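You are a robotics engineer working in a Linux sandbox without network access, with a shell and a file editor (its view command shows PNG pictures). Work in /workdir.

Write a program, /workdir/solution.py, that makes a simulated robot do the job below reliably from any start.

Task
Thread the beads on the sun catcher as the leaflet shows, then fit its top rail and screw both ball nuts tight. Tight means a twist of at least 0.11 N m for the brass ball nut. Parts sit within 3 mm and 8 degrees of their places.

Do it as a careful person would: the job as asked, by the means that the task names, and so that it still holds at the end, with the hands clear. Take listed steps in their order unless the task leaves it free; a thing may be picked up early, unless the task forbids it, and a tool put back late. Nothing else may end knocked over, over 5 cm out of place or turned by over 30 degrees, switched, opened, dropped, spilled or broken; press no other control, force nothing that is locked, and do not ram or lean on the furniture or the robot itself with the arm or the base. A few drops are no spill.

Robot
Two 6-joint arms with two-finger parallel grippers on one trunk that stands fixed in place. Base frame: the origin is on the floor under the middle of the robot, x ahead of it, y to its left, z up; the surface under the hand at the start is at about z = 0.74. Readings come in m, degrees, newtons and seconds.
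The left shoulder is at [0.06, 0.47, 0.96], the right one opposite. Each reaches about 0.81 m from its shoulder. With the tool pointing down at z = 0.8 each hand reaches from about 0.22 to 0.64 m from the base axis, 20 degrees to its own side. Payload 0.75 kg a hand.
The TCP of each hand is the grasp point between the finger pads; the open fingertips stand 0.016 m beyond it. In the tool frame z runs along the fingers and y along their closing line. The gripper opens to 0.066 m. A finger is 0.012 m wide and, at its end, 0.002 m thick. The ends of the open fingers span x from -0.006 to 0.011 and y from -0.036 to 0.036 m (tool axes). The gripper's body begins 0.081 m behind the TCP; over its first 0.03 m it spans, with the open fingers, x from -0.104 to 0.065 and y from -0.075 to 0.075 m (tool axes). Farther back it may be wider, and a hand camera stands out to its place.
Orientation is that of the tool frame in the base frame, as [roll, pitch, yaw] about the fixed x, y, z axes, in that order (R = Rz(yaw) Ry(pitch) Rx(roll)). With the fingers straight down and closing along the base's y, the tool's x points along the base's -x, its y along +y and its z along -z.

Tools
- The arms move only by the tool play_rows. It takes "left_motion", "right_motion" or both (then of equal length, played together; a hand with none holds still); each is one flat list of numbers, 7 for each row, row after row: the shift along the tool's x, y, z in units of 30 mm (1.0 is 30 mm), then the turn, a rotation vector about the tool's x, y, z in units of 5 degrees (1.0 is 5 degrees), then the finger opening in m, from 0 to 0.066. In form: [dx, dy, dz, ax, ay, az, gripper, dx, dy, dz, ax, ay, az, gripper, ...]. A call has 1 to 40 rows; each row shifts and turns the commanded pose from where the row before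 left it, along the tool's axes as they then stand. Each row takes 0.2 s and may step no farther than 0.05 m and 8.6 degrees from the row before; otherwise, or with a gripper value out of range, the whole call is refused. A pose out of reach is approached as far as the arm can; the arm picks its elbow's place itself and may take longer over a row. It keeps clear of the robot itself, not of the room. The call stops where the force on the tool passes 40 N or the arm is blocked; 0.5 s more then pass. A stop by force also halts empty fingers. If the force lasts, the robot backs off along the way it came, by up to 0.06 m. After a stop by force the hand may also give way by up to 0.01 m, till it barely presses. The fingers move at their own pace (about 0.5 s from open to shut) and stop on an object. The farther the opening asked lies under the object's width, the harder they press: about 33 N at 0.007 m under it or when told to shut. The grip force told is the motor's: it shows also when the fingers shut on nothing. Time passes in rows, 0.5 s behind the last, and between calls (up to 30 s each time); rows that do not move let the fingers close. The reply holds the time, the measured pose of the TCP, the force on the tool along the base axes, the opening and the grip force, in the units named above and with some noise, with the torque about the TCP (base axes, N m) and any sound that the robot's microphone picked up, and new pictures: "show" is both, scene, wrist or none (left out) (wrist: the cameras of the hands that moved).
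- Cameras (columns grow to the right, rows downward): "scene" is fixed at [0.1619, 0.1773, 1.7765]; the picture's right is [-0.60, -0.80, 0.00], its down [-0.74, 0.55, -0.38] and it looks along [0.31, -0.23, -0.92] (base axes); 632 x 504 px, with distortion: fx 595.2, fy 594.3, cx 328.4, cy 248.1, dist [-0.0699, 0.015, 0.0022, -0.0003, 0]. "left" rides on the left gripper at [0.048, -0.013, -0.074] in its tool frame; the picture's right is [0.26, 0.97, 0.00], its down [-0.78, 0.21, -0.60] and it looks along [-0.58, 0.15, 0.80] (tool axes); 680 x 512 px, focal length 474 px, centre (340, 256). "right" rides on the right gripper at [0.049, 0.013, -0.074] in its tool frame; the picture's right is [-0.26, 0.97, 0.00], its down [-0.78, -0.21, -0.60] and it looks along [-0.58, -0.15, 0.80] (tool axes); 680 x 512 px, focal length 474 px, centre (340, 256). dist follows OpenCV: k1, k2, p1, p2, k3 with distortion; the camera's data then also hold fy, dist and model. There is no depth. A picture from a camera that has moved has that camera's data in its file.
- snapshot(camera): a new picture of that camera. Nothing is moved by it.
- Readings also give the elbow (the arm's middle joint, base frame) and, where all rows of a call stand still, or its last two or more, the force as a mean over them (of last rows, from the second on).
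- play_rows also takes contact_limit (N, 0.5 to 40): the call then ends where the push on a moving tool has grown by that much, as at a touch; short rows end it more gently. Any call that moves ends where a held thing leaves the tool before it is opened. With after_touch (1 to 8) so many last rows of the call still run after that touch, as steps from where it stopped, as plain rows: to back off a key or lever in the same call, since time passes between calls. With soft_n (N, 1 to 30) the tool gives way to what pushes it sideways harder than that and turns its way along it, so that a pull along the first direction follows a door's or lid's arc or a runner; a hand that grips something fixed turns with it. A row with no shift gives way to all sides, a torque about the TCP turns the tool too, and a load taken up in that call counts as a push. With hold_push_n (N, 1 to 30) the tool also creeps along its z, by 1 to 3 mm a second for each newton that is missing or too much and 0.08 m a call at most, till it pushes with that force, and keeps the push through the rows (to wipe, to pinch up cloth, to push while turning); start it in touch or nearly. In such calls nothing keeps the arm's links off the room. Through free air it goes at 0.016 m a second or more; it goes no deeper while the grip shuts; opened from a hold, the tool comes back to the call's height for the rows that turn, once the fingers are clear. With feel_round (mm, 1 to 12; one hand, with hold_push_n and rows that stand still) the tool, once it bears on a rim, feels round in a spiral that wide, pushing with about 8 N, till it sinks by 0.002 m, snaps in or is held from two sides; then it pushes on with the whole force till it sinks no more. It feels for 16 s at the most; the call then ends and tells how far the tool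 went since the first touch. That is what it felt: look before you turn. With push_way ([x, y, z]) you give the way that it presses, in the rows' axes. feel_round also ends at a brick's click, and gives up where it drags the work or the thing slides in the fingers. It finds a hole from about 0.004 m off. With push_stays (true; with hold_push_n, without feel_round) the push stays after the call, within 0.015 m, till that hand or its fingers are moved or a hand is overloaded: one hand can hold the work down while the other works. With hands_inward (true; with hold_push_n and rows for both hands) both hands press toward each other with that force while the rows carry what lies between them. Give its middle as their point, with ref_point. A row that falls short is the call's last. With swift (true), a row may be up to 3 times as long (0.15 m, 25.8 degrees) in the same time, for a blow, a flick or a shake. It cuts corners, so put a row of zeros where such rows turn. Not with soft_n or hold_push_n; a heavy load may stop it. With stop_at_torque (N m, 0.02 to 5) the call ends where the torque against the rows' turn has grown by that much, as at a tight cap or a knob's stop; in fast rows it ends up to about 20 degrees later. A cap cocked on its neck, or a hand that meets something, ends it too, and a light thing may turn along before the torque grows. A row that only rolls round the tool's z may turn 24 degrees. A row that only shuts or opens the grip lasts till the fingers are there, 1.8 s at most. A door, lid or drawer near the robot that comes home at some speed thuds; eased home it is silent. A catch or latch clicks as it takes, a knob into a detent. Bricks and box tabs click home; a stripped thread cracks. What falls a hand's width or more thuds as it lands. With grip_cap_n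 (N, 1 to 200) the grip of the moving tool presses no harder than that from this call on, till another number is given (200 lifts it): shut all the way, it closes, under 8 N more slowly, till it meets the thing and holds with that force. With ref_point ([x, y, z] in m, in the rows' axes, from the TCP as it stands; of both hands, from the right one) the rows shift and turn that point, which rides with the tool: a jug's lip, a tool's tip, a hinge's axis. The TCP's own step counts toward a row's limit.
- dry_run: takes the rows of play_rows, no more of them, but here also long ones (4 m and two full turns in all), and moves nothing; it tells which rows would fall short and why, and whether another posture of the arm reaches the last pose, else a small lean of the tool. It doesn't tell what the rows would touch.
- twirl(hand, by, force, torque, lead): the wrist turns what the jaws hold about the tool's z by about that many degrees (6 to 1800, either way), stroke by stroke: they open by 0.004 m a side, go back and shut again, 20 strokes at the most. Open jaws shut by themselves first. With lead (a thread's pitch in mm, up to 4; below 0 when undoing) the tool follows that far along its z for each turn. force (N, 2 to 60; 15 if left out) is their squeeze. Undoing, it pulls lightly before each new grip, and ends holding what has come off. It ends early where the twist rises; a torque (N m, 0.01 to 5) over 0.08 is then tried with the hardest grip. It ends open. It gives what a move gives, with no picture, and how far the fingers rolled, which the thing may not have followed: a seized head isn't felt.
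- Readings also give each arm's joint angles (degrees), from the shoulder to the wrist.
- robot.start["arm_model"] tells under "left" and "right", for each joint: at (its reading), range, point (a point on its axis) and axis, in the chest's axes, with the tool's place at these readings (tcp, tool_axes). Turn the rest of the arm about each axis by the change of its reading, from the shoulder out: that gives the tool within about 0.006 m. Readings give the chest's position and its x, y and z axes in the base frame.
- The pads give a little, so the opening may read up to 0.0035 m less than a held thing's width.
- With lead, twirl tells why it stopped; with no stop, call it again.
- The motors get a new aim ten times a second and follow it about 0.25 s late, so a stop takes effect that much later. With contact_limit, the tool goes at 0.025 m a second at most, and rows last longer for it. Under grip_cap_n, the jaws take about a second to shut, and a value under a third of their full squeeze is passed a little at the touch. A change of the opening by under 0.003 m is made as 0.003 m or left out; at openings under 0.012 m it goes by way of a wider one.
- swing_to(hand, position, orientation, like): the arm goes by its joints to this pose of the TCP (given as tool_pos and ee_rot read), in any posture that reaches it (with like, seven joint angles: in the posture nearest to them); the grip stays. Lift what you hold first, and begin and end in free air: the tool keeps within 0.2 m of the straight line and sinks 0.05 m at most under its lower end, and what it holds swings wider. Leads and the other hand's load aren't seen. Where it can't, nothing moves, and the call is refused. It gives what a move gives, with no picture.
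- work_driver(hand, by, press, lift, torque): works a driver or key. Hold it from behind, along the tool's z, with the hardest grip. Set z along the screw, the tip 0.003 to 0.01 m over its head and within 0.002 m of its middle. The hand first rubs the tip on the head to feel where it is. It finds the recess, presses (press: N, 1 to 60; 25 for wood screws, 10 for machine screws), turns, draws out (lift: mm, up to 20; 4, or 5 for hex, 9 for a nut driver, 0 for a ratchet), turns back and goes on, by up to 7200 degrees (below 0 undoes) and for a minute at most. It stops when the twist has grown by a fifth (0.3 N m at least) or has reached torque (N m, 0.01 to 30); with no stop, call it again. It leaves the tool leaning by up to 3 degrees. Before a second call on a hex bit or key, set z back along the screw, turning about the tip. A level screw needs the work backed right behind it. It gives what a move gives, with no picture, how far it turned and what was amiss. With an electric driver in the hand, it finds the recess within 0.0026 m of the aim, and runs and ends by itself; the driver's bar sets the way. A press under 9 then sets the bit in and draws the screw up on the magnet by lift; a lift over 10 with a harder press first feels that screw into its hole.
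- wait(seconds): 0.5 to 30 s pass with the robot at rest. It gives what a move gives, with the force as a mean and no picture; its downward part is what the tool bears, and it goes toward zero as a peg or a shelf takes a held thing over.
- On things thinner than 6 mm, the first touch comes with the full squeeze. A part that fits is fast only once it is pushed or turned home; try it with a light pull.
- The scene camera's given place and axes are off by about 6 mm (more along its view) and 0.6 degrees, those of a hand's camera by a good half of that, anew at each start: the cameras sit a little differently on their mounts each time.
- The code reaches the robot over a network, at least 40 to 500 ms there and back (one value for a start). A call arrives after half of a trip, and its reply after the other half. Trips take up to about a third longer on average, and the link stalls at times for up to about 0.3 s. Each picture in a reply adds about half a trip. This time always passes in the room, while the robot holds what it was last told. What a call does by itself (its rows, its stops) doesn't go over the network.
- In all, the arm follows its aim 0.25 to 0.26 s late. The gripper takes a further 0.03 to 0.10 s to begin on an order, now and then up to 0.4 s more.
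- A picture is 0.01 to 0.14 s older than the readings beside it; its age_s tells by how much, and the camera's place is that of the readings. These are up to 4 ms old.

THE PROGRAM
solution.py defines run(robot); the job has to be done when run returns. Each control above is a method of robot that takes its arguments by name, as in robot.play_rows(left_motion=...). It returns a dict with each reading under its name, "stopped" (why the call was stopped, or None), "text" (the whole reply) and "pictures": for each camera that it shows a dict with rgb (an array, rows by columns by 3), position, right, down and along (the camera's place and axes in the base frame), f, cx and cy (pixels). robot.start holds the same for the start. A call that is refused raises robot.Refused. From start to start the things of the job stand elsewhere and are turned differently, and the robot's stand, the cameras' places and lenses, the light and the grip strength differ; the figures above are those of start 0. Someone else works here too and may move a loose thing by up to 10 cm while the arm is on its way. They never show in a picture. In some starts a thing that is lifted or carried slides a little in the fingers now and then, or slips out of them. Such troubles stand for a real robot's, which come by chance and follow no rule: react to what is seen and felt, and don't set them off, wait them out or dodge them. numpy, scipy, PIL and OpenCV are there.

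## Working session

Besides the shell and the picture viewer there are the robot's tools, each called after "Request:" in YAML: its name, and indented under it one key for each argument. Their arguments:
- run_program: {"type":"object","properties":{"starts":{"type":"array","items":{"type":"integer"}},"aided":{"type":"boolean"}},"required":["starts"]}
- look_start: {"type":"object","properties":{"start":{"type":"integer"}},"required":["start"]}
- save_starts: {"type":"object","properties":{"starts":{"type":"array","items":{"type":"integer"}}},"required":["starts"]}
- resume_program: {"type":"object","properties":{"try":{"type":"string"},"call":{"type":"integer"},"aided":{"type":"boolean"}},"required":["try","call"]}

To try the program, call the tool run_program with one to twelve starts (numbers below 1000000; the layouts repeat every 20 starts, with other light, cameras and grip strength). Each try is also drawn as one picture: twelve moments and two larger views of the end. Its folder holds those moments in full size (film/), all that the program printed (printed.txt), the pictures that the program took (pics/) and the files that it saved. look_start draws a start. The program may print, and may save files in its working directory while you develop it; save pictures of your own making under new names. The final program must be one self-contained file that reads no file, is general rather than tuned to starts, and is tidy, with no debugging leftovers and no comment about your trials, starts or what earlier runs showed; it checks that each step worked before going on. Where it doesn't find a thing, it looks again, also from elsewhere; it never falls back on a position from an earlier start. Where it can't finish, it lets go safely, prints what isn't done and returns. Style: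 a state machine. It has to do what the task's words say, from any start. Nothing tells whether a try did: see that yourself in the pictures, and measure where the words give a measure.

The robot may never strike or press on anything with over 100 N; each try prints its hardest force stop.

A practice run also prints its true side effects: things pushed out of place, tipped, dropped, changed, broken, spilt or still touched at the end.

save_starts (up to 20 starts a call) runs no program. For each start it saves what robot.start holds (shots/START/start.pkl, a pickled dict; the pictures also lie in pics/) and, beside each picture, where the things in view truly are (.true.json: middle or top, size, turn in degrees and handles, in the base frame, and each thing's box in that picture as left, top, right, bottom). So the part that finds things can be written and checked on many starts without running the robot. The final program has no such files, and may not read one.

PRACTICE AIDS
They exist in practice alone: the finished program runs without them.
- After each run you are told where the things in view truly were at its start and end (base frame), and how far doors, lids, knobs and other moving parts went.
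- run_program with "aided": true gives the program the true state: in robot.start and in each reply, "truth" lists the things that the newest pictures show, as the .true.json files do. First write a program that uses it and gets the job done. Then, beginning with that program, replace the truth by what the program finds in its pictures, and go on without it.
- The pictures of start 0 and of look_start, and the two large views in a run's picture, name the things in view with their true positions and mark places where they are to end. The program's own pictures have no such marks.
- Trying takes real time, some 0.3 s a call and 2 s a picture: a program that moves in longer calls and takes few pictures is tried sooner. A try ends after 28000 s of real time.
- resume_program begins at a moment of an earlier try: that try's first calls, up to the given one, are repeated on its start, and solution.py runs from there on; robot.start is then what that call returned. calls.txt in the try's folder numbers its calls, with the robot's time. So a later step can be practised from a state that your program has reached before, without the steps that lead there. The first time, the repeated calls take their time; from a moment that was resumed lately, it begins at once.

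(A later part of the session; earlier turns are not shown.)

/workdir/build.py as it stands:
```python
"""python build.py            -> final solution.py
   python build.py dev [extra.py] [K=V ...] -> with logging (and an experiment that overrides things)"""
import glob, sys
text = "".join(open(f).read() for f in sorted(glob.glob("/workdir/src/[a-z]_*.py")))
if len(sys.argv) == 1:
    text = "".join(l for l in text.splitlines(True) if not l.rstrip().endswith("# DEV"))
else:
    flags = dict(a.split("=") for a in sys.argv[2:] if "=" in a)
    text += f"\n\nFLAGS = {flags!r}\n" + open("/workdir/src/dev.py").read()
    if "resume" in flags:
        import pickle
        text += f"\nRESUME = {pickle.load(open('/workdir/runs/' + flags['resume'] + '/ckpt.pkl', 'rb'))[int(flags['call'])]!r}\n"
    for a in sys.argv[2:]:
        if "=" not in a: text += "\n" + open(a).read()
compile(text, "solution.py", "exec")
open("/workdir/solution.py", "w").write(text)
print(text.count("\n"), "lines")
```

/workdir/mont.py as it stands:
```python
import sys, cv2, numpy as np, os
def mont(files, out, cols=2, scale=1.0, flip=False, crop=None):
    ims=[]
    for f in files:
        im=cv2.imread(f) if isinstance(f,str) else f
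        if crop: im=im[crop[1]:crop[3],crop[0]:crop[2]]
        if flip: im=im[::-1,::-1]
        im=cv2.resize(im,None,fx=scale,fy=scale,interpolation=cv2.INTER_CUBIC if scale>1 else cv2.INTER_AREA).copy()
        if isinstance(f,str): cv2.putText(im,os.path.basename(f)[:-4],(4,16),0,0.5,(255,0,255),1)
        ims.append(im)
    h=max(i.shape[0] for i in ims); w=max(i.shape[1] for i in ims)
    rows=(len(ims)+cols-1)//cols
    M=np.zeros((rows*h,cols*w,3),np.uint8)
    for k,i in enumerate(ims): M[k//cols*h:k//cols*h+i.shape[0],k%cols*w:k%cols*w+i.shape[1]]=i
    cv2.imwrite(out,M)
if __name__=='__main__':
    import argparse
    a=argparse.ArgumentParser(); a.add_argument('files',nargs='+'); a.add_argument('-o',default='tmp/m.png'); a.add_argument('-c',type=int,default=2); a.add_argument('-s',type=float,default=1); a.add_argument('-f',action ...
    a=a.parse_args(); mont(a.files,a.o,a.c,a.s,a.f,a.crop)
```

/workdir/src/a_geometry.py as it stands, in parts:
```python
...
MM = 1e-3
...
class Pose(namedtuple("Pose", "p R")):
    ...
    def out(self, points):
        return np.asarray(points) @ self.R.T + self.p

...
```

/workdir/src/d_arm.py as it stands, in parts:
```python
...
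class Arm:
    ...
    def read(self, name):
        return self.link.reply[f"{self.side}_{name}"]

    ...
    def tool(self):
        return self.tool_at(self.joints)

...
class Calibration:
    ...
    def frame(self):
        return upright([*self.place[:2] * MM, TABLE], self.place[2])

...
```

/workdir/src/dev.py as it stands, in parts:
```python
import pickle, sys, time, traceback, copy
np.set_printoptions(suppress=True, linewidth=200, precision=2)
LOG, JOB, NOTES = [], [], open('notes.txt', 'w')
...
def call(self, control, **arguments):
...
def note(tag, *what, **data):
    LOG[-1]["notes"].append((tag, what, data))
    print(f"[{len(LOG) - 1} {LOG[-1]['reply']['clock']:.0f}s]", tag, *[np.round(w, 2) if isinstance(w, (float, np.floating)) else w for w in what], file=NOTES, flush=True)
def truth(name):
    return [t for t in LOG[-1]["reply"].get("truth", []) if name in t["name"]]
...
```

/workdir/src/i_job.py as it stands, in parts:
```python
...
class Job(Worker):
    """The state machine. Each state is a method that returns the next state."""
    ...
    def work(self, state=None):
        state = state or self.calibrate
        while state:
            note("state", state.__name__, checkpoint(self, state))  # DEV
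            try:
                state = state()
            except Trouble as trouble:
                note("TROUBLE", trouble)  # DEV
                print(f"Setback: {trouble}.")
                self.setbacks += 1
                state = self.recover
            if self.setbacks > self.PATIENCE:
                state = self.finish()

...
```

```bash
cd /workdir; cut -c1-420 runs/016_start0/notes.txt | head -150
```

```text
[0 0s] state calibrate 0
[25 58s] calibrated 16 [580.56 -68.08 -93.46] [-0.29  0.41 -0.75  0.2   3.55 -2.6   4.74  0.48 -1.61  0.28  0.32  0.33  2.82 -0.12  1.18] [ 1.69  0.32 -0.7  -3.53 -1.14  6.29 -4.74 -0.48 -2.31 -0.36 -0.14 -0.1  -2.01  0.18 -0.82]
[25 58s] state survey 25
[38 88s] surveyed 18 ['rail', 'nut', 'nut']
[38 88s] state place_frame 38
[38 88s] frame plan inf 120.54 ('right', (np.float64(47.67139287676278), 35, 0.022), array([ 0.35, -0.1 ,  0.74]), np.float64(-88.46107860760944), 0.042)
[40 98s] frame [-0.03  0.06 -0.03 -0.56 -0.4   0.21] [18. 46. 48. 28. 70.  0.  0.  0.] [21. 69. 60. 37. 77.  0.  0.  0.]
[45 107s] hover 4 [-0.66  0.1  -2.27]
[46 108s] frame [-0.08  0.1  -0.   -0.73 -0.52 -0.11] [20. 67. 63. 17. 67.  0.  0.  0.] [25. 69. 83. 53. 79.  0.  0.  0.]
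[48 111s] rod at [ 4.28 -0.06  9.8 ]
[56 123s] lifted [-1.54 -4.24 43.85] 0.0
[57 125s] carried [ 2.82 -2.73  0.89]
[58 126s] carried [-0.47  0.22  2.9 ]
[59 128s] carried [ 1.96 -2.2   3.18]
[60 130s] carried [-0.71  0.86  1.74]
[61 131s] carried [-0.4   1.49  2.41]
[62 133s] carried [ 0.01 -1.24  2.19]
[63 134s] carried [ 0.3  -0.03  0.72]
[64 136s] carried [-0.08 -0.07  3.08]
[65 138s] carried [0.73 0.1  2.14]
[70 145s] set down [-0.66  4.74 -0.93] [-0.49  1.32 -2.24]
[75 160s] frame now [344.03 -94.5  -85.8 ]
[75 160s] state choose 75
[75 160s] chosen Step(kind='green', x=0, z=31.9) right [ 0.42 -0.41  0.75]
[75 160s] state fetch 75
[76 165s] track green bead [ 418.75 -408.02  754.67] 2 [56.  0. 15.  0.] [79.  0. 18.  0.]
[76 165s] mounting 17.21 [(np.float64(-0.19814627354373826), 15, np.float64(0.0367)), (np.float64(52.89604261547353), 15, np.float64(0.0367))]
[80 172s] hover 3 [ 0.12 -1.27  0.72]
[81 173s] track green bead [ 418.29 -407.9   754.6 ] 3 [50.  0. 21.  0.] [101.   0.  23.   0.]
[82 175s] grasp green bead (np.float64(-0.19814627354373826), 15, np.float64(0.0367)) at [4.23 0.46 8.58] left -1.2
[84 178s] held green bead 22.6 [ 1.45  2.91  0.42  0.61  0.07 -1.15] [4.84 0.07 7.43] [55.  0. 23.  0.] [82.  0. 25.  0.]
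[84 178s] state thread 84
[85 183s] held green bead 22.6 [ 0.17  0.02 -0.2   0.14  0.05 -0.3 ] [4.98 0.12 7.13] [45.  0. 22.  0.] [81.  0. 25.  0.]
[85 183s] frame [-0.19 -0.09  0.04 -0.55 -0.1  -0.31] [45. 48. 22.  0. 58.  0.  0.  0.] [53. 55. 26.  0. 71.  0.  1.  0.]
[89 190s] hover 3 [ 0.75  0.19 -0.08]
[90 191s] held green bead 21.9 [-1.17  0.25  0.18  0.05  0.13  0.2 ] [5.03 0.25 7.34] [35.  0. 21.  0.] [78.  0. 25.  0.]
[90 191s] frame [-0.22 -0.13  0.06 -0.06 -0.2  -0.8 ] [82. 54. 54. 13. 47.  0.  0.  0.] [90. 71. 63. 23. 57.  0.  0.  0.]
[90 191s] over [0.43 0.88 5.82] lean 1.14
[92 194s] held green bead 21.4 [-0.71  4.72 -0.26  0.32  0.04 -3.22] [5.35 0.28 4.12] [31.  0. 16.  0.] [76.  0. 24.  0.]
[92 194s] frame [-0.24  0.26  0.06 -0.17 -0.25 -1.1 ] [82. 50. 46. 23. 43.  0.  0.  0.] [96. 65. 64. 49. 49.  0.  0.  0.]
[92 194s] in 1.75 [ 1.58  0.16 -3.65]
[94 197s] state check 94
[95 199s] check True [344.23 -94.23 -85.82] [-0.32 -0.37 -0.05 -0.16  0.01 -0.59] [32.  0.  5.  0.] [40.  0.  9.  0.]
[95 199s] state choose 95
[95 199s] chosen Step(kind='blue', x=-40, z=31.9) left [0.57 0.19 0.75]
[96 203s] state fetch 96
[97 207s] track blue bead [569.02 188.86 754.56] 1 [54.  0. 16.] [81.  0. 18.]
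[97 207s] mounting 1.0 [(np.float64(-28.912371138117), 20, np.float64(0.0351)), (np.float64(-61.785364665772725), 20, np.float64(0.0351))]
[99 210s] hover 1 [-0.22  0.95  2.35]
[100 211s] track blue bead [569.06 189.03 754.25] 1 [75. 20.  0.] [100.  22.   0.]
[101 213s] grasp blue bead (np.float64(-28.912371138117), 20, np.float64(0.0351)) at [ 5.03 -0.66 10.21] left 0.69
[103 217s] held blue bead 21.1 [-1.52  0.99  0.71 -0.41  0.21 -0.99] [4.62 0.21 9.23] [49. 20.  0.] [83. 23.  0.]
[103 217s] state thread 103
[104 221s] held blue bead 21.0 [-0.88 -0.51  0.52  0.13 -0.25 -0.41] [ 4.75 -0.05  8.82] [62.  7.  0.] [82. 23.  0.]
[104 221s] frame [ 0.19 -0.13 -0.   -0.8   1.94 -0.67] [57. 29. 47. 65.  0. 55.  0.  0.] [58. 33. 55. 75.  0. 57.  0.  0.]
[113 238s] hover 8 [-0.43 -0.59 -0.4 ]
[114 239s] held blue bead 21.0 [-2.34  1.79  0.49  0.11 -0.   -0.09] [ 4.86 -0.05  8.73] [67.  7.  0.] [81. 23.  0.]
[114 239s] frame [ 0.19 -0.12  0.01 -0.66  1.75 -1.7 ] [72. 41. 39. 39.  0. 22. 19.  0.] [73. 78. 49. 51.  0. 29. 25.  0.]
[114 239s] over [-0.88 -0.29  6.49] lean 3.6
[116 241s] held blue bead 21.0 [-4.98  3.29  1.94  0.01  0.03  0.03] [ 4.87 -0.02  8.75] [61. 20.  0.] [80. 22.  0.]
[116 241s] frame [ 0.24 -0.1   0.04 -0.5   1.89 -1.93] [67. 47. 37. 41.  3. 16. 23.  0.] [74. 77. 44. 46.  8. 25. 40.  0.]
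[116 241s] in 9.43 [-0.62 -0.21 -6.99]
[119 246s] hover 2 [-0.03 -0.11  2.48]
[120 247s] held blue bead 21.0 [-0.27  0.07 -0.22 -0.03  0.02  0.04] [ 4.84 -0.    8.8 ] [59. 19.  0.] [81. 22.  0.]
[120 247s] frame [ 0.22 -0.16  0.19 -0.39  2.2  -1.95] [57. 43. 45. 37.  0. 25. 11.  0.] [70. 77. 53. 53.  0. 32. 16.  0.]
[120 247s] over [ 0.87 -0.11  8.21] lean 9.94
[122 250s] held blue bead 20.8 [-0.89  5.45  0.6  -0.06 -0.03 -0.07] [ 4.78 -0.03  8.72] [51. 17.  0.] [80. 21.  0.]
[122 250s] frame [ 0.22 -0.12  0.17 -0.45  2.35 -1.86] [55. 47. 45. 35.  0. 21. 16.  0.] [70. 79. 56. 57.  0. 36. 21.  0.]
[122 250s] in 11.84 [  3.67  -2.14 -11.45]
[124 253s] hover 1 [-0.22  0.13 -0.04]
[125 254s] held blue bead 20.8 [-0.48  1.37 -0.17 -0.01  0.01  0.02] [ 4.78 -0.02  8.74] [58. 18.  0.] [80. 21.  0.]
[125 254s] frame [ 0.19 -0.13  0.17 -0.67  2.2  -1.8 ] [57. 47. 44. 37.  0. 25. 16.  0.] [71. 77. 52. 50.  0. 30. 22.  0.]
[125 254s] over [-0.05  0.43  5.17] lean 15.63
[127 257s] held blue bead 20.8 [-0.12  0.04 -0.09  0.    0.03 -0.01] [4.78 0.01 8.73] [59. 19.  0.] [80. 21.  0.]
[127 257s] frame [ 0.19 -0.08  0.17 -0.74  2.21 -1.77] [56. 44. 46. 41.  0. 19. 16.  0.] [71. 79. 56. 56.  0. 36. 20.  0.]
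[127 257s] in 11.94 [  3.59  -1.61 -11.44]
[130 262s] hover 2 [-0.49  0.18 -1.64]
[131 263s] held blue bead 20.8 [ 0.31  0.25  0.21  0.01 -0.02 -0.  ] [ 4.78 -0.02  8.73] [61. 19.  0.] [80. 21.  0.]
[131 263s] frame [ 0.22 -0.1   0.16 -0.34  2.34 -1.89] [67. 51. 40. 40.  0. 23. 18.  0.] [74. 78. 49. 49.  0. 29. 25.  0.]
[131 263s] over [-0.27 -0.14  4.08] lean 15.9
[133 265s] held blue bead 20.6 [-1.39  5.95 -0.32  0.08  0.03 -0.23] [4.87 0.02 8.5 ] [59.  8.  0.] [79. 20.  0.]
[133 265s] frame [ 0.2  -0.04  0.17 -0.55  2.45 -1.72] [60. 41. 36. 40.  0. 21. 17.  0.] [72. 80. 52. 52.  0. 32. 32.  0.]
[133 265s] in 10.45 [  0.92  -1.26 -10.03]
[137 272s] hover 3 [ 0.37 -0.21  1.94]
[138 273s] held blue bead 20.6 [-0.06  1.94 -1.02  0.01 -0.02 -0.09] [ 4.88 -0.    8.41] [63.  9.  0.] [78. 19.  0.]
[138 273s] frame [ 0.18 -0.1   0.2  -0.75  2.19 -1.68] [59. 44. 47. 47.  0. 25.  9.  0.] [69. 76. 55. 56.  0. 35. 11.  0.]
[138 273s] over [ 0.49 -0.02  7.65] lean 22.71
[140 276s] held blue bead 20.6 [ 1.16  1.81 -0.89 -0.07  0.06 -0.01] [4.82 0.06 8.39] [51.  0.  0.] [80.  0.  0.]
[140 276s] frame [ 0.21 -0.07  0.17 -0.54  2.38 -1.83] [55. 44. 42. 41.  0. 24. 21.  0.] [71. 80. 55. 55.  0. 33. 25.  0.]
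[140 276s] in 9.66 [ 2.41 -2.79 -9.92]
[142 279s] hover 1 [0.26 0.31 0.27]
[143 280s] held blue bead 20.6 [-1.43 10.72  1.35  0.17 -0.06 -0.23] [4.99 0.   8.16] [57.  0.  0.] [78.  0.  0.]
[143 280s] frame [ 0.21 -0.05  0.35 -0.41  2.78 -1.89] [63. 50. 45. 44.  0. 32.  0.  0.] [71. 78. 55. 54.  0. 33. 11.  0.]
[143 280s] over [-0.67  0.41  6.66] lean 34.64
[145 283s] held blue bead 19.8 [-1.27  8.83  3.78 -0.01  0.1  -0.78] [4.97 0.11 7.38] [56.  0.  0.] [74.  0.  0.]
[145 283s] frame [ 0.16 -0.06  0.46 -0.56  3.35 -2.2 ] [61. 56. 39. 42.  0. 26. 14.  0.] [72. 82. 52. 55.  0. 34. 19.  0.]
[145 283s] in 8.64 [  1.36  -0.59 -10.25]
[148 288s] hover 2 [ 0.31  0.37 -0.49]
[149 289s] held blue bead 19.7 [-0.27  0.62 -0.08  0.01 -0.03 -0.17] [4.98 0.07 7.21] [55.  0.  0.] [73.  0.  0.]
[149 289s] frame [ 0.21  0.02  0.6  -0.19  3.72 -2.44] [26. 33. 40. 48.  0. 24.  0.  0.] [71. 80. 54. 54.  0. 33.  9.  0.]
[149 289s] over [ 0.3  -0.17  5.37] lean 44.38
[151 292s] held blue bead 19.7 [-0.05 -0.28  0.02  0.02 -0.01 -0.03] [5.   0.06 7.18] [52.  0.  0.] [73.  0.  0.]
[151 292s] frame [-0.03 -0.23  0.94 -0.71  5.43 -2.67] [66. 43. 36. 38.  0. 20.  5.  0.] [73. 85. 49. 51.  0. 29.  5.  0.]
[151 292s] in 4.26 [ 6.57 -5.15 -8.23]
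[158 305s] hover 6 [-0.12  0.33  0.59]
[159 306s] held blue bead 19.7 [ 0.05 -0.15 -0.31 -0.02 -0.06  0.  ] [4.98 0.01 7.19] [62.  0.  0.] [73.  0.  0.]
[159 306s] frame [-0.11 -0.17  0.92 -0.13  5.78 -2.79] [24. 29. 39. 10.  0.  0.  0.  0.] [71. 79. 52. 50.  0. 29.  3.  0.]
[159 306s] TROUBLE the frame isn't where it was
[159 306s] state recover 159
[161 312s] held blue bead 19.7 [-0.16  0.16  0.12  0.05  0.05  0.02] [5.02 0.06 7.2 ] [57.  0.  0.] [73.  0.  0.]
[162 313s] put blue bead left 0.56 lean 45.99
[167 329s] state survey 167
[180 359s] surveyed 17 ['rail', 'nut', 'nut']
[180 359s] state place_frame 180
[180 359s] state choose 180
[180 359s] chosen Step(kind='blue', x=-40, z=31.9) left [0.36 0.2  0.75]
[181 362s] state fetch 181
[182 366s] track blue bead [359.86 199.5  750.57] 51 [51.  0.  0.] [80.  0.  0.]
[182 366s] mounting 7.5 [(np.float64(-62.05338829862149), 15, np.float64(0.0351)), (np.float64(-61.63779322434415), 15, np.float64(0.0351))]
[182 366s] state regrasp 182
[182 366s] regrasp 21.7 ((np.float64(-81.6851293412117), -15, np.float64(0.0351)), array([0.36, 0.21, 0.75]), np.float64(-71.83713970277495), np.float64(34.999999999999986))
[183 371s] track blue bead [359.79 199.22 750.64] 47 [47.  0. 13.] [79.  0. 15.]
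[186 376s] hover 2 [-0.22  0.42  0.74]
[187 377s] track blue bead [359.95 199.17 750.7 ] 48 [67. 16.  0.] [95. 17.  0.]
[188 379s] grasp blue bead (np.float64(-81.6851293412117), -15, np.float64(0.0351)) at [ 3.39 -0.18  8.51] left -1.35
[190 383s] held blue bead 20.0 [ 1.    2.03 -0.59 -0.01  0.15 -0.16] [3.38 0.15 8.36] [45. 19.  0.] [76. 20.  0.]
[191 388s] held blue bead 20.0 [-0.09 -0.57 -0.78 -0.29  0.01  0.16] [3.09 0.17 8.52] [55. 15.  0.] [76. 20.  0.]
[192 390s] put blue bead left 0.92 lean 1.17
[194 393s] state fetch 194
[195 397s] track blue bead [356.71 201.91 749.72] 2 [59. 15.  0.] [79. 18.  0.]
[195 397s] mounting 7.5 [(np.float64(-62.09953823812509), 15, np.float64(0.0351)), (np.float64(-61.63779322434415), 15, np.float64(0.0351))]
[200 406s] hover 4 [0.15 0.22 0.65]
[201 407s] track blue bead [356.68 202.04 749.56] 1 [81. 20.  0.] [100.  22.   0.]
[202 409s] grasp blue bead (np.float64(-62.09953823812509), 15, np.float64(0.0351)) at [4.2  1.1  9.05] left -0.75
[204 412s] held blue bead 20.8 [ 2.51  0.03 -1.61  0.03  0.12 -0.42] [4.23 0.12 8.63] [55. 23.  0.] [81. 24.  0.]
[204 412s] state thread 204
[205 416s] held blue bead 20.8 [-0.14  0.33  0.06  0.4  -0.07 -0.39] [4.63 0.05 8.23] [58. 23.  0.] [79. 24.  0.]
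[205 416s] frame [ 0.24 -0.05  0.07 -0.5   0.69 -0.59] [63. 32. 46. 52.  0. 32.  0.  0.] [65. 36. 50. 58.  0. 38.  0.  0.]
[208 421s] hover 2 [-0.34  0.66 -0.98]
[209 422s] held blue bead 20.8 [ 0.12 -0.44 -0.13  0.11 -0.08 -0.24] [ 4.74 -0.03  7.99] [62. 23.  0.] [80. 24.  0.]
[209 422s] frame [ 0.26 -0.04  0.05  0.04  0.79 -1.45] [57. 59. 31. 30.  0. 13. 13.  0.] [66. 78. 40. 38.  0. 16. 18.  0.]
[209 422s] over [-0.73 -0.09  5.9 ] lean 0.36
[211 425s] held blue bead 20.8 [-0.13  0.16 -0.54  0.08 -0.01 -0.07] [ 4.82 -0.04  7.92] [47. 24.  0.] [80. 24.  0.]
[211 425s] frame [ 0.28  0.    0.06 -0.14  0.87 -1.6 ] [47. 62. 21. 23.  8.  3. 18.  0.] [61. 77. 25. 25. 21.  3. 43.  0.]
[211 425s] in -1.66 [ 0.86 -1.62  2.98]
[213 428s] state check 213
[214 430s] check True [342.16 -83.91 -83.74] [-0.72 -0.39  0.02  0.34  0.13 -0.26] [32.  4.  0.] [46. 11.  0.]
[214 430s] state choose 214
[214 430s] chosen Step(kind='blue', x=40, z=31.9) left [0.52 0.14 0.75]
[214 430s] state fetch 214
```

View /workdir/runs/016_start0/film.png

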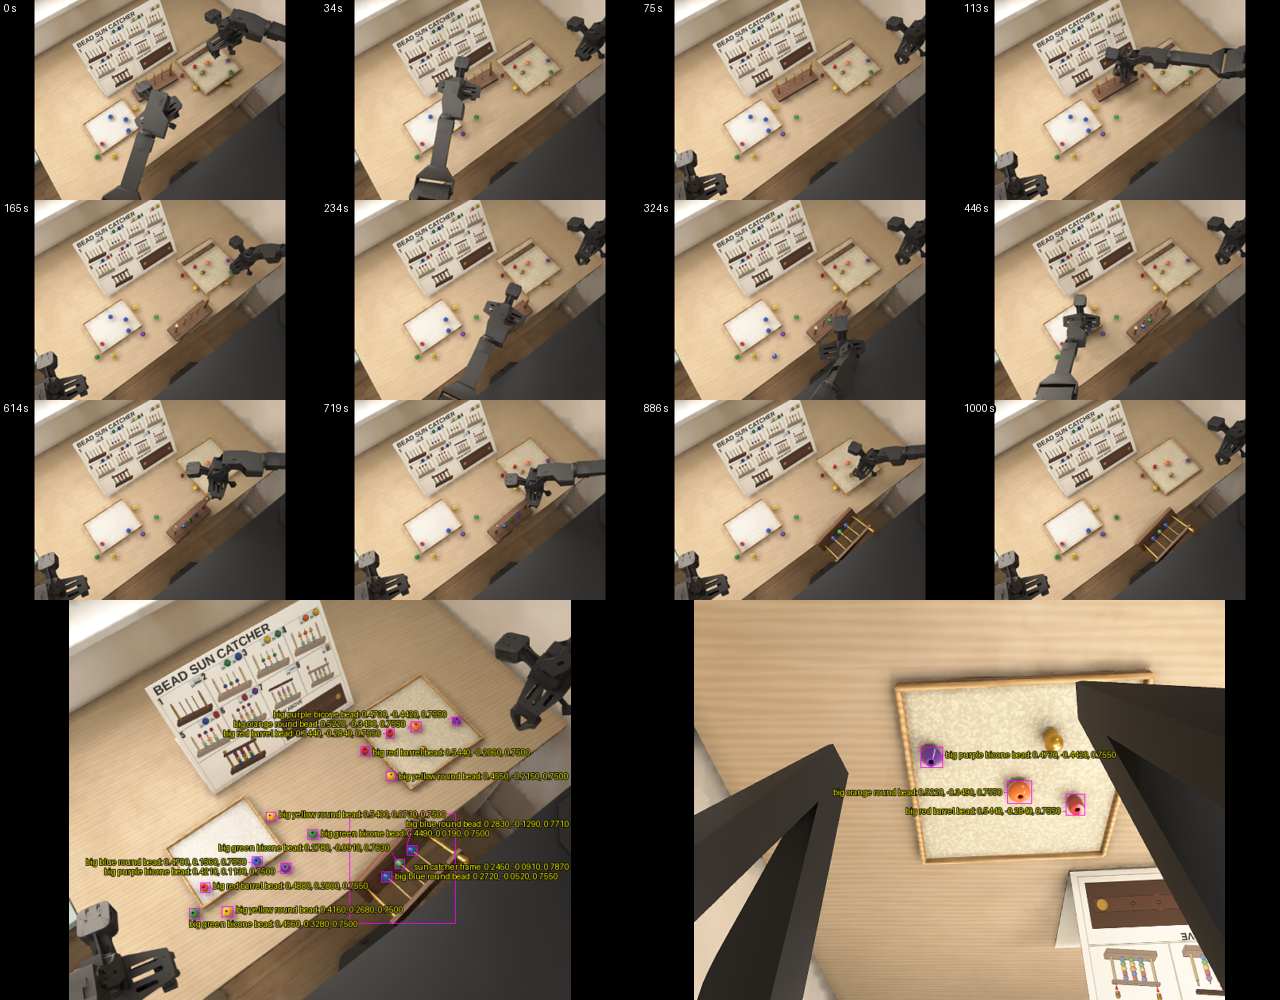

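```bash
cd /workdir; sed -i 's/np.float64(\([-0-9]*\.[0-9]\{1,3\}\)[0-9e-]*)/\1/g' runs/016_start0/notes.txt; awk 'NR>150' runs/016_start0/notes.txt | grep -v " state " | cut -c1-900 | head -130
```

```text
[215 435s] track blue bead [517.68 140.04 754.49] 1 [46. 15.  0.] [79. 16.  0.]
[215 435s] mounting 10.73 [(-35.789, 25, 0.035), (-64.236, 25, 0.035)]
[219 442s] hover 3 [1.46 0.04 0.81]
[220 443s] track blue bead [517.46 140.23 754.51] 1 [65. 18.  0.] [105.  21.   0.]
[221 444s] grasp blue bead (-35.789, 25, 0.035) at [ 3.9  -0.12  7.61] left -2.04
[223 448s] held blue bead 21.4 [ 0.89  1.83 -0.94  0.1   0.06 -0.29] [3.99 0.06 7.32] [53. 21.  0.] [85. 22.  0.]
[224 452s] held blue bead 21.4 [-0.87 -0.38  0.25  0.25  0.01 -0.39] [4.24 0.07 6.93] [66. 22.  0.] [87. 22.  0.]
[224 452s] frame [ 0.07 -0.05  0.05 -1.14  0.49 -0.41] [15.  0.  0. 21.  0. 57.  0.  7.] [15.  0.  0. 32.  0. 68.  0. 15.]
[232 467s] hover 7 [-0.31  0.35 -0.7 ]
[233 468s] held blue bead 21.4 [0.19 0.21 0.34 0.01 0.03 0.05] [4.25 0.09 6.98] [68. 21.  0.] [88. 22.  0.]
[233 468s] frame [ 0.15 -0.04  0.04 -0.72  0.44 -0.93] [41.  0.  5. 47.  0. 65.  0.  0.] [49.  0. 18. 80.  0. 87.  0.  0.]
[233 468s] over [-0.75 -0.04  5.43] lean 0.87
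[235 470s] held blue bead 21.4 [-0.75  0.64  0.49  0.24  0.04 -0.28] [4.48 0.13 6.7 ] [61. 19.  0.] [88. 22.  0.]
[235 470s] frame [ 0.31 -0.01 -0.07 -0.45  0.41 -1.37] [51.  0. 19. 54.  0. 73.  0.  0.] [59.  0. 43. 80.  0. 83.  0.  0.]
[235 470s] in 5.23 [ 0.39 -0.24 -4.22]
[238 476s] check True [342.04 -83.9  -83.76] [-0.31 -0.13  0.04 -0.05  0.11 -1.33] [30.  4.  0.] [38.  8.  0.]
[238 476s] chosen Step(kind='rail', x=0, z=129.7) right [ 0.59 -0.35  0.75]
[240 484s] track rail [ 594.01 -347.85  750.51] 1 [110.  15.   0.  13.  19.   0.] [136.  15.   0.  15.  19.   0.]
[240 484s] mounting 24.89 [(90.238, 0, 0.036), (96.239, 0, 0.036)]
[243 490s] hover 2 [-0.83  0.43 -0.66]
[244 491s] track rail [ 594.07 -348.1   750.91] 1 [125.  14.   0.  14.  21.   0.] [176.  18.   0.  19.  25.   0.]
[245 492s] grasp rail (90.238, 0, 0.036) at [ 3.8  -0.57 12.23] left -0.07
[247 496s] held rail 21.3 [ 0.47 -1.03 -0.2   0.04 -0.12  0.52] [ 3.84 -0.12 12.74] [207.  11.   0.  18.   8.   0.] [279.  19.   0.  20.  28.   0.]
[248 500s] held rail 21.3 [ 1.17  0.27  0.08  0.12  0.07 -0.26] [ 3.96 -0.05 12.48] [207.  17.   0.  17.   9.   0.] [278.  19.   0.  20.  28.   0.]
[248 500s] frame [ 0.01 -0.09 -0.22  0.4  -2.3  -0.17] [32.  5. 21.  0.  0.  0.  0.  0.] [37.  6. 27.  0.  0.  0.  0.  0.]
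[249 502s] held rail 21.3 [ 0.54  0.08 -0.   -0.28 -0.04  0.16] [ 3.68 -0.09 12.64] [187.  19.   0.  17.  17.   0.] [279.  19.   0.  20.  28.   0.]
[249 502s] frame [-0.11 -0.15 -0.09  0.52 -2.82 -0.29] [41.  0. 30.  0. 14.  0.  3.  0.] [43.  0. 38.  0. 18.  0. 18.  0.]
[253 509s] hover 3 [ 0.25  0.06 -2.21]
[253 509s] over [-88.17  -0.17 146.83  87.83   0.42 147.37] [0.24 0.45]
[254 510s] held rail 21.3 [-0.04 -0.03 -0.01  0.26  0.03 -0.16] [ 3.94 -0.06 12.48] [191.  19.   0.  20.  10.   0.] [278.  19.   0.  20.  28.   0.]
[254 510s] frame [-0.11 -0.15 -0.09  0.66 -2.77 -0.41] [12.  0.  0.  0.  0.  0.  0.  0.] [34.  0.  0.  0.  0.  0.  0.  0.]
[256 513s] held rail 21.3 [-1.22  0.23  0.03 -0.27  0.07 -0.28] [ 3.67  0.01 12.21] [211.   7.   0.   6.  18.   0.] [276.  19.   0.  20.  28.   0.]
[256 513s] frame [-0.12 -0.13 -0.15  1.02 -2.76 -0.37] [17.  0.  0.  0.  0.  0.  0.  0.] [34.  0.  0.  0.  0.  0.  0.  0.]
[256 513s] down 0.92 [-88.45  -0.08 125.25  87.55   1.1  125.94]
[259 520s] check True [342.95 -85.58 -83.72] [ 0.11 -1.52  0.46 -0.28  0.7   0.02] [112.   6.   5.   8.   6.  10.] [150.  11.  19.  10.  11.  12.]
[259 520s] chosen Step(kind='nut', x=88, z=147.35) right [ 0.38 -0.35  0.75]
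[260 523s] track nut [ 383.53 -353.83  749.27] 83 [30. 37.  0.] [39. 40.  0.]
[260 523s] mounting 2.0 [(9.751, 0, 0.032), (45.425, 0, 0.032)]
[260 523s] regrasp 20.97 ((27.378, 10, 0.032), array([ 0.46, -0.38,  0.75]), 162.649, 9.999)
[261 528s] track nut [ 383.63 -353.95  749.03] 86 [29. 32.  0.] [41. 40.  0.]
[266 536s] hover 4 [ 1.3  -0.25  1.23]
[267 537s] track nut [ 383.32 -354.07  749.19] 87 [32. 42.  0.] [54. 51.  0.]
[268 539s] grasp nut (27.378, 10, 0.032) at [ 5.02 -0.5   9.4 ] left -0.32
[270 543s] held nut 17.3 [ 2.47  0.39  8.32  0.22 -0.11 -2.79] [ 5.24 -0.11  6.61] [10. 23.  0.] [41. 37.  0.]
[271 551s] held nut 17.3 [ 0.67 -3.43  4.29 -1.47  0.15  2.61] [3.77 0.04 9.22] [25. 35.  0.] [35. 40.  0.]
[272 552s] put nut left 0.38 lean 88.41
[275 564s] track nut [ 460.58 -374.26  753.92] 85 [33. 35.  0.] [38. 45.  0.]
[275 564s] mounting 0.0 [(13.442, 0, 0.032), (45.425, 0, 0.032)]
[275 564s] regrasp 25.72 ((-13.812, -32, 0.032), array([ 0.46, -0.36,  0.76]), -15.326, 50.0)
[276 569s] track nut [ 461.04 -373.84  754.31] 83 [32. 40.  0.] [39. 43.  0.]
[279 574s] hover 2 [ 1.1  -0.42 -0.31]
[280 575s] track nut [ 460.7  -373.96  754.27] 84 [32. 47.  0.] [48. 54.  0.]
[281 576s] grasp nut (-13.812, -32, 0.032) at [ 4.89  0.07 10.05] left -0.66
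[283 580s] held nut 17.3 [ 0.13  1.18 -0.03  0.26  0.05  0.04] [ 5.15  0.05 10.09] [18. 44.  0.] [34. 52.  0.]
[284 587s] held nut 17.3 [ 0.01 -0.11 -0.01 -0.19 -0.01  0.29] [ 4.97  0.04 10.38] [18. 41.  0.] [34. 51.  0.]
[285 589s] put nut left 0.39 lean 3.57
[288 599s] track nut [ 458.55 -363.86  757.89] 2 [38. 18.  0.] [42. 25.  0.]
[288 599s] mounting 0.0 [(14.912, 0, 0.032), (45.425, 0, 0.032)]
[291 604s] hover 2 [-0.39  0.29  0.52]
[292 605s] track nut [ 458.06 -364.02  757.91] 2 [41. 28.  0.] [51. 34.  0.]
[293 607s] grasp nut (14.912, 0, 0.032) at [ 0.72 -0.58  7.64] left -0.55
[295 610s] held nut 17.0 [ 1.19  0.23 -0.05 -0.14  0.16  0.17] [0.58 0.16 7.81] [25. 29.  0.] [35. 32.  0.]
[296 614s] held nut 17.0 [-0.67  0.06 -0.09  0.05 -0.13 -0.28] [0.63 0.02 7.53] [21. 28.  0.] [35. 32.  0.]
[296 614s] frame [-0.15 -0.11 -0.09 -0.05  0.17 -0.45] [25.  3.  3.  0. 27. 10.  0.  0.] [26.  4.  3.  0. 27. 12.  0.  0.]
[299 619s] hover 2 [-0.86 -0.17  0.58]
[300 620s] held nut 17.0 [-0.8  -3.23  0.61  1.44  0.15 -2.2 ] [2.07 0.17 5.33] [24. 23.  0.] [35. 31.  0.]
[300 620s] frame [-0.09  0.   -0.06  0.24 -0.08 -0.53] [ 9.  3. 13. 11.  4. 21.  0.  0.] [14.  4. 17. 13. 13. 35.  0.  0.]
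[300 620s] over [-2.07  0.79  8.53] lean 3.4
[301 622s] hover 1 [ 0.25  0.52 -0.49]
[302 623s] held nut 17.0 [ 0.21 -0.2   0.01 -0.03  0.04  0.07] [2.04 0.21 5.4 ] [23. 22.  0.] [35. 31.  0.]
[302 623s] frame [-0.13  0.01 -0.08  0.32  0.12 -0.61] [22.  5. 12. 10.  5. 24.  0.  0.] [26.  6. 17. 14. 14. 35.  0.  0.]
[302 623s] over [-0.01  0.36  5.06] lean 3.66
[304 625s] held nut 16.8 [ 0.13  2.38  0.27 -0.05  0.02 -0.04] [1.99 0.23 5.36] [28. 29.  0.] [35. 30.  0.]
[304 625s] frame [-0.14  0.07 -0.09  0.73 -0.1  -0.68] [12.  0. 11. 10.  0. 22.  0.  0.] [12.  1. 13. 15.  9. 37.  0.  0.]
[304 625s] in 1.92 [  1.58   0.12 -12.59]
[306 628s] hover 1 [-0.59  0.14  0.69]
[307 629s] held nut 16.8 [ 0.37 -1.1   0.4  -0.13 -0.03  0.  ] [1.86 0.19 5.37] [26. 31.  0.] [35. 31.  0.]
[307 629s] frame [-0.17  0.11 -0.05  0.61 -0.11 -0.72] [0. 2. 0. 0. 2. 0. 0. 0.] [28.  8. 20. 15. 15. 35.  0.  0.]
[307 629s] TROUBLE the frame isn't where it was
[309 635s] held nut 16.8 [ 0.56 -0.95 -0.11  0.09  0.09  0.19] [1.94 0.28 5.56] [18. 29.  0.] [35. 31.  0.]
[310 637s] put nut left 2.39 lean 1.46
[330 689s] surveyed 14 ['nut', 'nut']
[330 689s] chosen Step(kind='nut', x=88, z=147.35) right [ 0.46 -0.38  0.75]
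[332 696s] track nut [ 464.93 -376.84  757.88] 2 [36. 21.  0.] [42. 25.  0.]
[332 696s] mounting 0.0 [(12.956, 0, 0.032), (45.288, 0, 0.032)]
[335 701s] hover 2 [ 0.94 -0.72 -0.87]
[336 702s] track nut [ 464.85 -376.88  757.88] 2 [39. 26.  0.] [52. 34.  0.]
[337 704s] grasp nut (12.956, 0, 0.032) at [0.01 0.5  7.69] left -0.51
[339 707s] held nut 17.0 [ 0.87 -1.22 -0.74  0.29  0.02 -0.06] [0.3  0.02 7.63] [21. 30.  0.] [36. 32.  0.]
[340 711s] held nut 17.0 [-0.04  0.34 -0.45 -0.02 -0.01 -0.17] [0.28 0.01 7.47] [24. 29.  0.] [36. 32.  0.]
[340 711s] frame [-0.17 -0.08 -0.13 -0.08 -0.26 -0.41] [24.  0.  0.  0. 21. 12.  0.  0.] [25.  1.  1.  0. 23. 15.  0.  0.]
[343 716s] hover 2 [0.24 0.13 0.09]
[344 717s] held nut 17.0 [-0.31  1.6   0.67 -0.34 -0.06  0.39] [-0.06 -0.05  7.85] [27. 24.  0.] [37. 32.  0.]
[344 717s] frame [-0.16 -0.   -0.09  0.13 -0.28 -0.46] [10.  0.  6.  9.  0. 23.  0.  0.] [12.  0. 11. 11.  7. 31.  0.  0.]
[344 717s] over [-0.15  0.52  5.59] lean 1.45
[346 719s] held nut 16.8 [ 0.16  1.12 -0.21  0.1   0.02 -0.19] [ 0.04 -0.03  7.67] [22. 28.  0.] [37. 32.  0.]
[346 719s] frame [-0.2   0.06 -0.18 -0.02 -0.1  -0.71] [11.  0.  5. 12.  0. 23.  0.  0.] [12.  0.  6. 16.  1. 37.  0.  0.]
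[346 719s] in -0.55 [  0.94   0.23 -10.45]
[347 778s] twirl clock: 778.2
left_tool_pos: [0.3336, 0.4068, 1.0044]
left_ee_rot: [179.8, 3.4, 170.1]
left_contact_force: [-0.5, 0.4, -0.1]
left_mean force: [0.47, -0.18, 0.19]
left_moment: [-0.01, -0.01, 0.04]
left_opening: 0.0659
left_grasp_force: 0.0
left_joint angles: [13.3, -15.8, 0.0, 117.6, -0.4, 74.9, 3.4]
left_elbow: [0.0359, 0.476, 1.265]
right_tool_pos: [0.3483, -0.1856, 0.8975]
right_ee_rot: [-176.6, -0.5, 69.9]
right_contact_force: [0.8, 0.0, -0.6]
right_mean force: [0.36, -0.2, -0.76]
right_moment: [-0.05, 0.01, 0.05]
right_opening: 0.0274
right_grasp_force: 0.2
right_joint angles: [43.0, 16.1, 0.0, 100.6, 3.6, 64.4, 151.4]
right_elbow: [0.1631, -0.3742, 1.2319]
chest position: [0.0, 0.0, 0.96]
chest axes: [[1.0, 0.0, 0.0], [0.0, 1.0, 0.0], [0.0, 0.0, 1.0]]
fingers rolled: 880.0
strokes: 8 [-0.16 -1.41  9.15]
[349 838s] stopped the grip shut on nothing
[349 838s] twirl clock: 838.0
left_tool_pos: [0.3336, 0.4069, 1.0046]
left_ee_rot: [179.8, 3.4, 170.1]
left_contact_force: [-0.3, -1.0, 0.9]
left_mean force: [-0.13, -0.12, -0.18]
left_moment: [0.02, 0.04, 0.0]
left_opening: 0.0659
left_grasp_force: 0.1
```

```bash
cd /workdir; awk '/^\[349 838s\] twirl/{f=1} f' runs/016_start0/notes.txt | grep -v " state " | cut -c1-300 | sed -n '11,34p'; ls runs/016_start0/pics | sed -n '125,165p' | tr '\n' ' '; sed -n '346,354p' runs/016_start0/calls.txt | cut -c1-250
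```

```text
right_tool_pos: [0.3427, -0.1878, 0.8888]
right_ee_rot: [176.5, 0.9, -108.9]
right_contact_force: [-1.3, 0.2, 0.5]
right_mean force: [-0.62, -0.58, 0.44]
right_moment: [-0.01, -0.01, 0.01]
right_opening: 0.0
right_grasp_force: 2.4
right_joint angles: [43.2, 15.9, 0.0, 102.8, 4.0, 62.3, -29.9]
right_elbow: [0.162, -0.3751, 1.2321]
chest position: [-0.0002, 0.0, 0.96]
chest axes: [[1.0, 0.0, 0.0003], [0.0, 1.0, 0.0], [-0.0003, 0.0, 1.0]]
fingers rolled: 540.0
strokes: 4
stopped: the grip shut on nothing [-5.81 -3.59  0.41]
[353 845s] check False [341.11 -90.51 -84.91] [0. 0. 0. 0. 0. 0.] [0. 0. 0.] [32. 29.  0.]
[353 845s] chosen Step(kind='nut', x=-88, z=147.35) right [ 0.5  -0.29  0.75]
[354 849s] track nut [ 501.53 -290.16  754.05] 92 [32. 36.  0.] [40. 45.  0.]
[354 849s] mounting inf None
[354 849s] regrasp 39.27 ((88.522, -32, 0.032), array([ 0.46, -0.32,  0.76]), -9.490, 49.999)
[355 855s] track nut [ 501.45 -290.39  754.05] 84 [26. 42.  0.] [39. 43.  0.]
[358 859s] hover 2 [ 0.61 -0.36  0.32]
[359 860s] track nut [ 501.64 -290.62  754.3 ] 86 [36. 48.  0.] [49. 54.  0.]
[360 862s] grasp nut (88.522, -32, 0.032) at [ 3.91 -0.7   7.89] left -1.79
[362 865s] held nut 17.3 [-0.73 -1.5  -0.26 -0.2  -0.03  0.46] [ 3.71 -0.03  8.35] [23. 42.  0.] [35. 55.  0.]
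178_left.json 178_left.png 182_left.json 182_left.png 185_left.json 185_left.png 193_left.json 193_left.png 196_left.json 196_left.png 200_left.json 200_left.png 201_left.json 201_left.png 203_left.json 203_left.png 204_left.json 204_left.png 205_left.json 205_left.png 206_left.json 206_left.png 207_left.json 207_left.png 208_left.json 208_left.png 210_left.json 210_left.png 212_right.json 212_right.png 213_right.json 213_right.png 214_right.json 214_right.png 215_right.json 215_right.png 216_right.json 216_right.png 217_right.json 217_right.png 220_left.json 346 719.4 s play_rows
347 778.2 s twirl
348 779.2 s play_rows
349 838.0 s twirl
350 839.0 s play_rows
351 840.9 s play_rows
352 842.5 s play_rows
353 844.9 s play_rows
354 848.7 s play_rows
```

```bash
cd /workdir; python - <<'E'
import glob,json,os
fs=sorted(glob.glob('runs/016_start0/pics/*.json'),key=lambda f:int(os.path.basename(f).split('_')[0]))
fs=[f for f in fs if 'true' not in f]
print(open(fs[-30]).read()[:600])
print([os.path.basename(f)[:-5] for f in fs[-75:-25]])
E
ls runs/016_start0/film; cat runs/016_start0/printed.txt | head
```

```text
{"position": [0.222, -0.2693, 1.1044], "right": [-0.6693, 0.7396, 0.0719], "down": [0.5987, 0.4795, 0.6416], "along": [0.44, 0.4724, -0.7637], "f": 473.9, "cx": 340.0, "cy": 256.0, "age_s": 0.02}
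['339_right', '342_right', '343_right', '348_right', '350_right', '352_right', '355_right', '357_right', '361_right', '362_right', '364_right', '365_right', '366_right', '367_right', '368_right', '369_right', '370_right', '371_right', '372_right', '374_left', '375_left', '376_left', '378_left', '379_left', '380_left', '382_right', '386_right', '389_right', '390_right', '394_right', '396_right', '400_right', '403_right', '406_right', '407_right', '408_right', '412_right', '415_right', '416_right', '420_right', '423_right', '424_right', '425_right', '426_right', '427_right', '429_right', '430_right', '431_right', '432_right', '433_right']
00_0s.png
01_34s.png
02_75s.png
03_113s.png
04_165s.png
05_234s.png
06_324s.png
07_446s.png
08_614s.png
09_719s.png
10_886s.png
11_1000s.png
Setback: the frame isn't where it was.
Setback: the frame isn't where it was.
Setback: the nut can't be got at.
Setback: the frame isn't to be seen.
Setback: the frame isn't to be seen.
Setback: the frame isn't to be seen.
Setback: the frame isn't to be seen.
Setback: the frame isn't to be seen.
Setback: the frame isn't to be seen.
Setback: the frame isn't to be seen.
```

```bash
cd /workdir/runs/016_start0/pics; python ../../../mont.py 394_right.png 396_right.png 400_right.png 403_right.png 406_right.png 407_right.png 408_right.png 412_right.png 390_right.png -f -c 3 -s 0.65 -o ../../../tmp/m.png
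```

```text
(no output)
```

View /workdir/tmp/m.png

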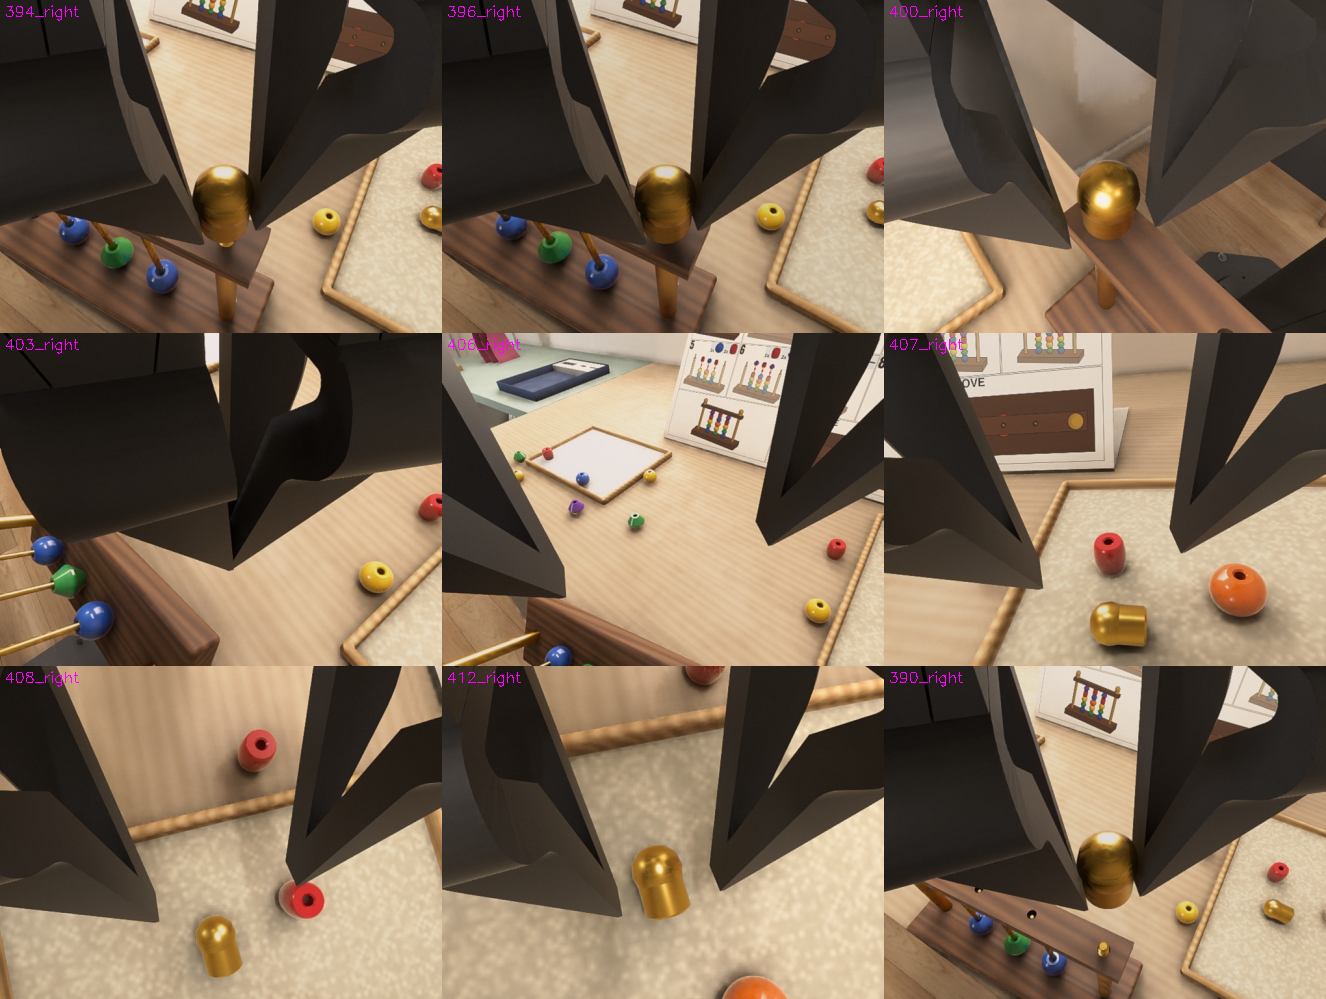

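```bash
cd /workdir; sed -i 's/note("TROUBLE", trouble)/note("TROUBLE", str(trouble))/' src/i_job.py
python - <<'E'
s=open('/workdir/src/dev.py').read()
s=s.replace('np.set_printoptions(suppress=True, linewidth=200, precision=2)','np.set_printoptions(suppress=True, linewidth=200, precision=2, legacy="1.25")')
s=s.replace("""*[np.round(w, 2) if isinstance(w, (float, np.floating)) else w for w in what]""","""re.sub(r"(\\.\\d{3})\\d+", r"\\1", " ".join(map(str, what)))""")
s=s.replace("import pickle, sys,","import re, pickle, sys,")
open('/workdir/src/dev.py','w').write(s)
E
cat > e5.py <<'E'
def exp(self):
    arm=self.right; self.held=None
    arm.command=arm.reading; arm.grip=arm.opening
    goal=self.room.frame.out([.088,0,.14735])
    def tell(tag,r):
        note(tag,{k:v for k,v in r.items() if not k.startswith(('left','chest','text','pictures','truth','right_elbow','right_tool','right_ee'))},(arm.tool.p-goal)/MM)
    for k in range(5):
        r=self.link.call("twirl", hand='right', by=120, force=15, torque=0.18, lead=1); tell('twirl',r)
        self.link.call("play_rows",right_motion=[0,0,0,0,0,0,max(arm.opening,.026)],show="both")
        note('frame',truth('frame'))
Job.exp=exp
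E
python build.py dev e5.py resume=016_start0 call=339 state=exp; ls runs/016_start0
```

```text
1859 lines
calls.txt
ckpt.pkl
film
film.png
log.pkl
notes.txt
pics
printed.txt
solution.py
```

Request:
resume_program:
  try: "016_start0"
  call: 348
  aided: true

```text
start 0: the program ran to its end; ended at 860 s after 10 calls; force stops 0; side effects: none; picture: runs/017_start0/film.png
truly, at the start (base frame, m): sun catcher frame middle [0.582, -0.07, 0.812], turned -94.0 degrees; big blue round bead middle [0.572, 0.186, 0.755], turned 157.0 degrees; big green bicone bead middle [0.449, 0.019, 0.75], turned -25.0 degrees; big yellow round bead middle [0.455, -0.215, 0.75], turned 106.0 degrees; big red barrel bead middle [0.544, -0.284, 0.755], turned 140.0 degrees; big purple bicone bead middle [0.421, 0.113, 0.75], turned -84.0 degrees; big green bicone bead middle [0.416, -0.409, 0.755], turned -36.0 degrees; big yellow round bead middle [0.416, 0.268, 0.75], turned -57.0 degrees; big orange round bead middle [0.522, -0.349, 0.755], turned -44.0 degrees; big blue round bead middle [0.52, 0.137, 0.755], turned 141.0 degrees; big red barrel bead middle [0.544, -0.206, 0.75], turned -89.0 degrees; big blue round bead middle [0.47, 0.156, 0.755], turned 36.0 degrees; big green bicone bead middle [0.456, 0.328, 0.75], turned 50.0 degrees; big yellow round bead middle [0.54, 0.073, 0.75], turned 1.0 degrees; big red barrel bead middle [0.488, 0.28, 0.755], turned -90.0 degrees; big purple bicone bead middle [0.473, -0.442, 0.755], turned -26.0 degrees
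truly, at the end (base frame, m): sun catcher frame middle [0.34, -0.095, 0.812], turned -89.0 degrees; big blue round bead middle [0.339, -0.055, 0.772], turned 127.0 degrees; big green bicone bead middle [0.449, 0.019, 0.75], turned -25.0 degrees; big yellow round bead middle [0.455, -0.215, 0.75], turned 106.0 degrees; big red barrel bead middle [0.544, -0.284, 0.755], turned 140.0 degrees; big purple bicone bead middle [0.421, 0.113, 0.75], turned -84.0 degrees; big green bicone bead middle [0.34, -0.095, 0.772], turned 56.0 degrees; big yellow round bead middle [0.416, 0.268, 0.75], turned -57.0 degrees; big orange round bead middle [0.522, -0.349, 0.755], turned -44.0 degrees; big blue round bead middle [0.341, -0.135, 0.772], turned 107.0 degrees; big red barrel bead middle [0.544, -0.206, 0.75], turned -89.0 degrees; big blue round bead middle [0.47, 0.156, 0.755], turned 36.0 degrees; big green bicone bead middle [0.456, 0.328, 0.75], turned 50.0 degrees; big yellow round bead middle [0.54, 0.073, 0.75], turned 1.0 degrees; big red barrel bead middle [0.488, 0.28, 0.755], turned -90.0 degrees; big purple bicone bead middle [0.473, -0.442, 0.755], turned -26.0 degrees
cpu 0 calls 11
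```

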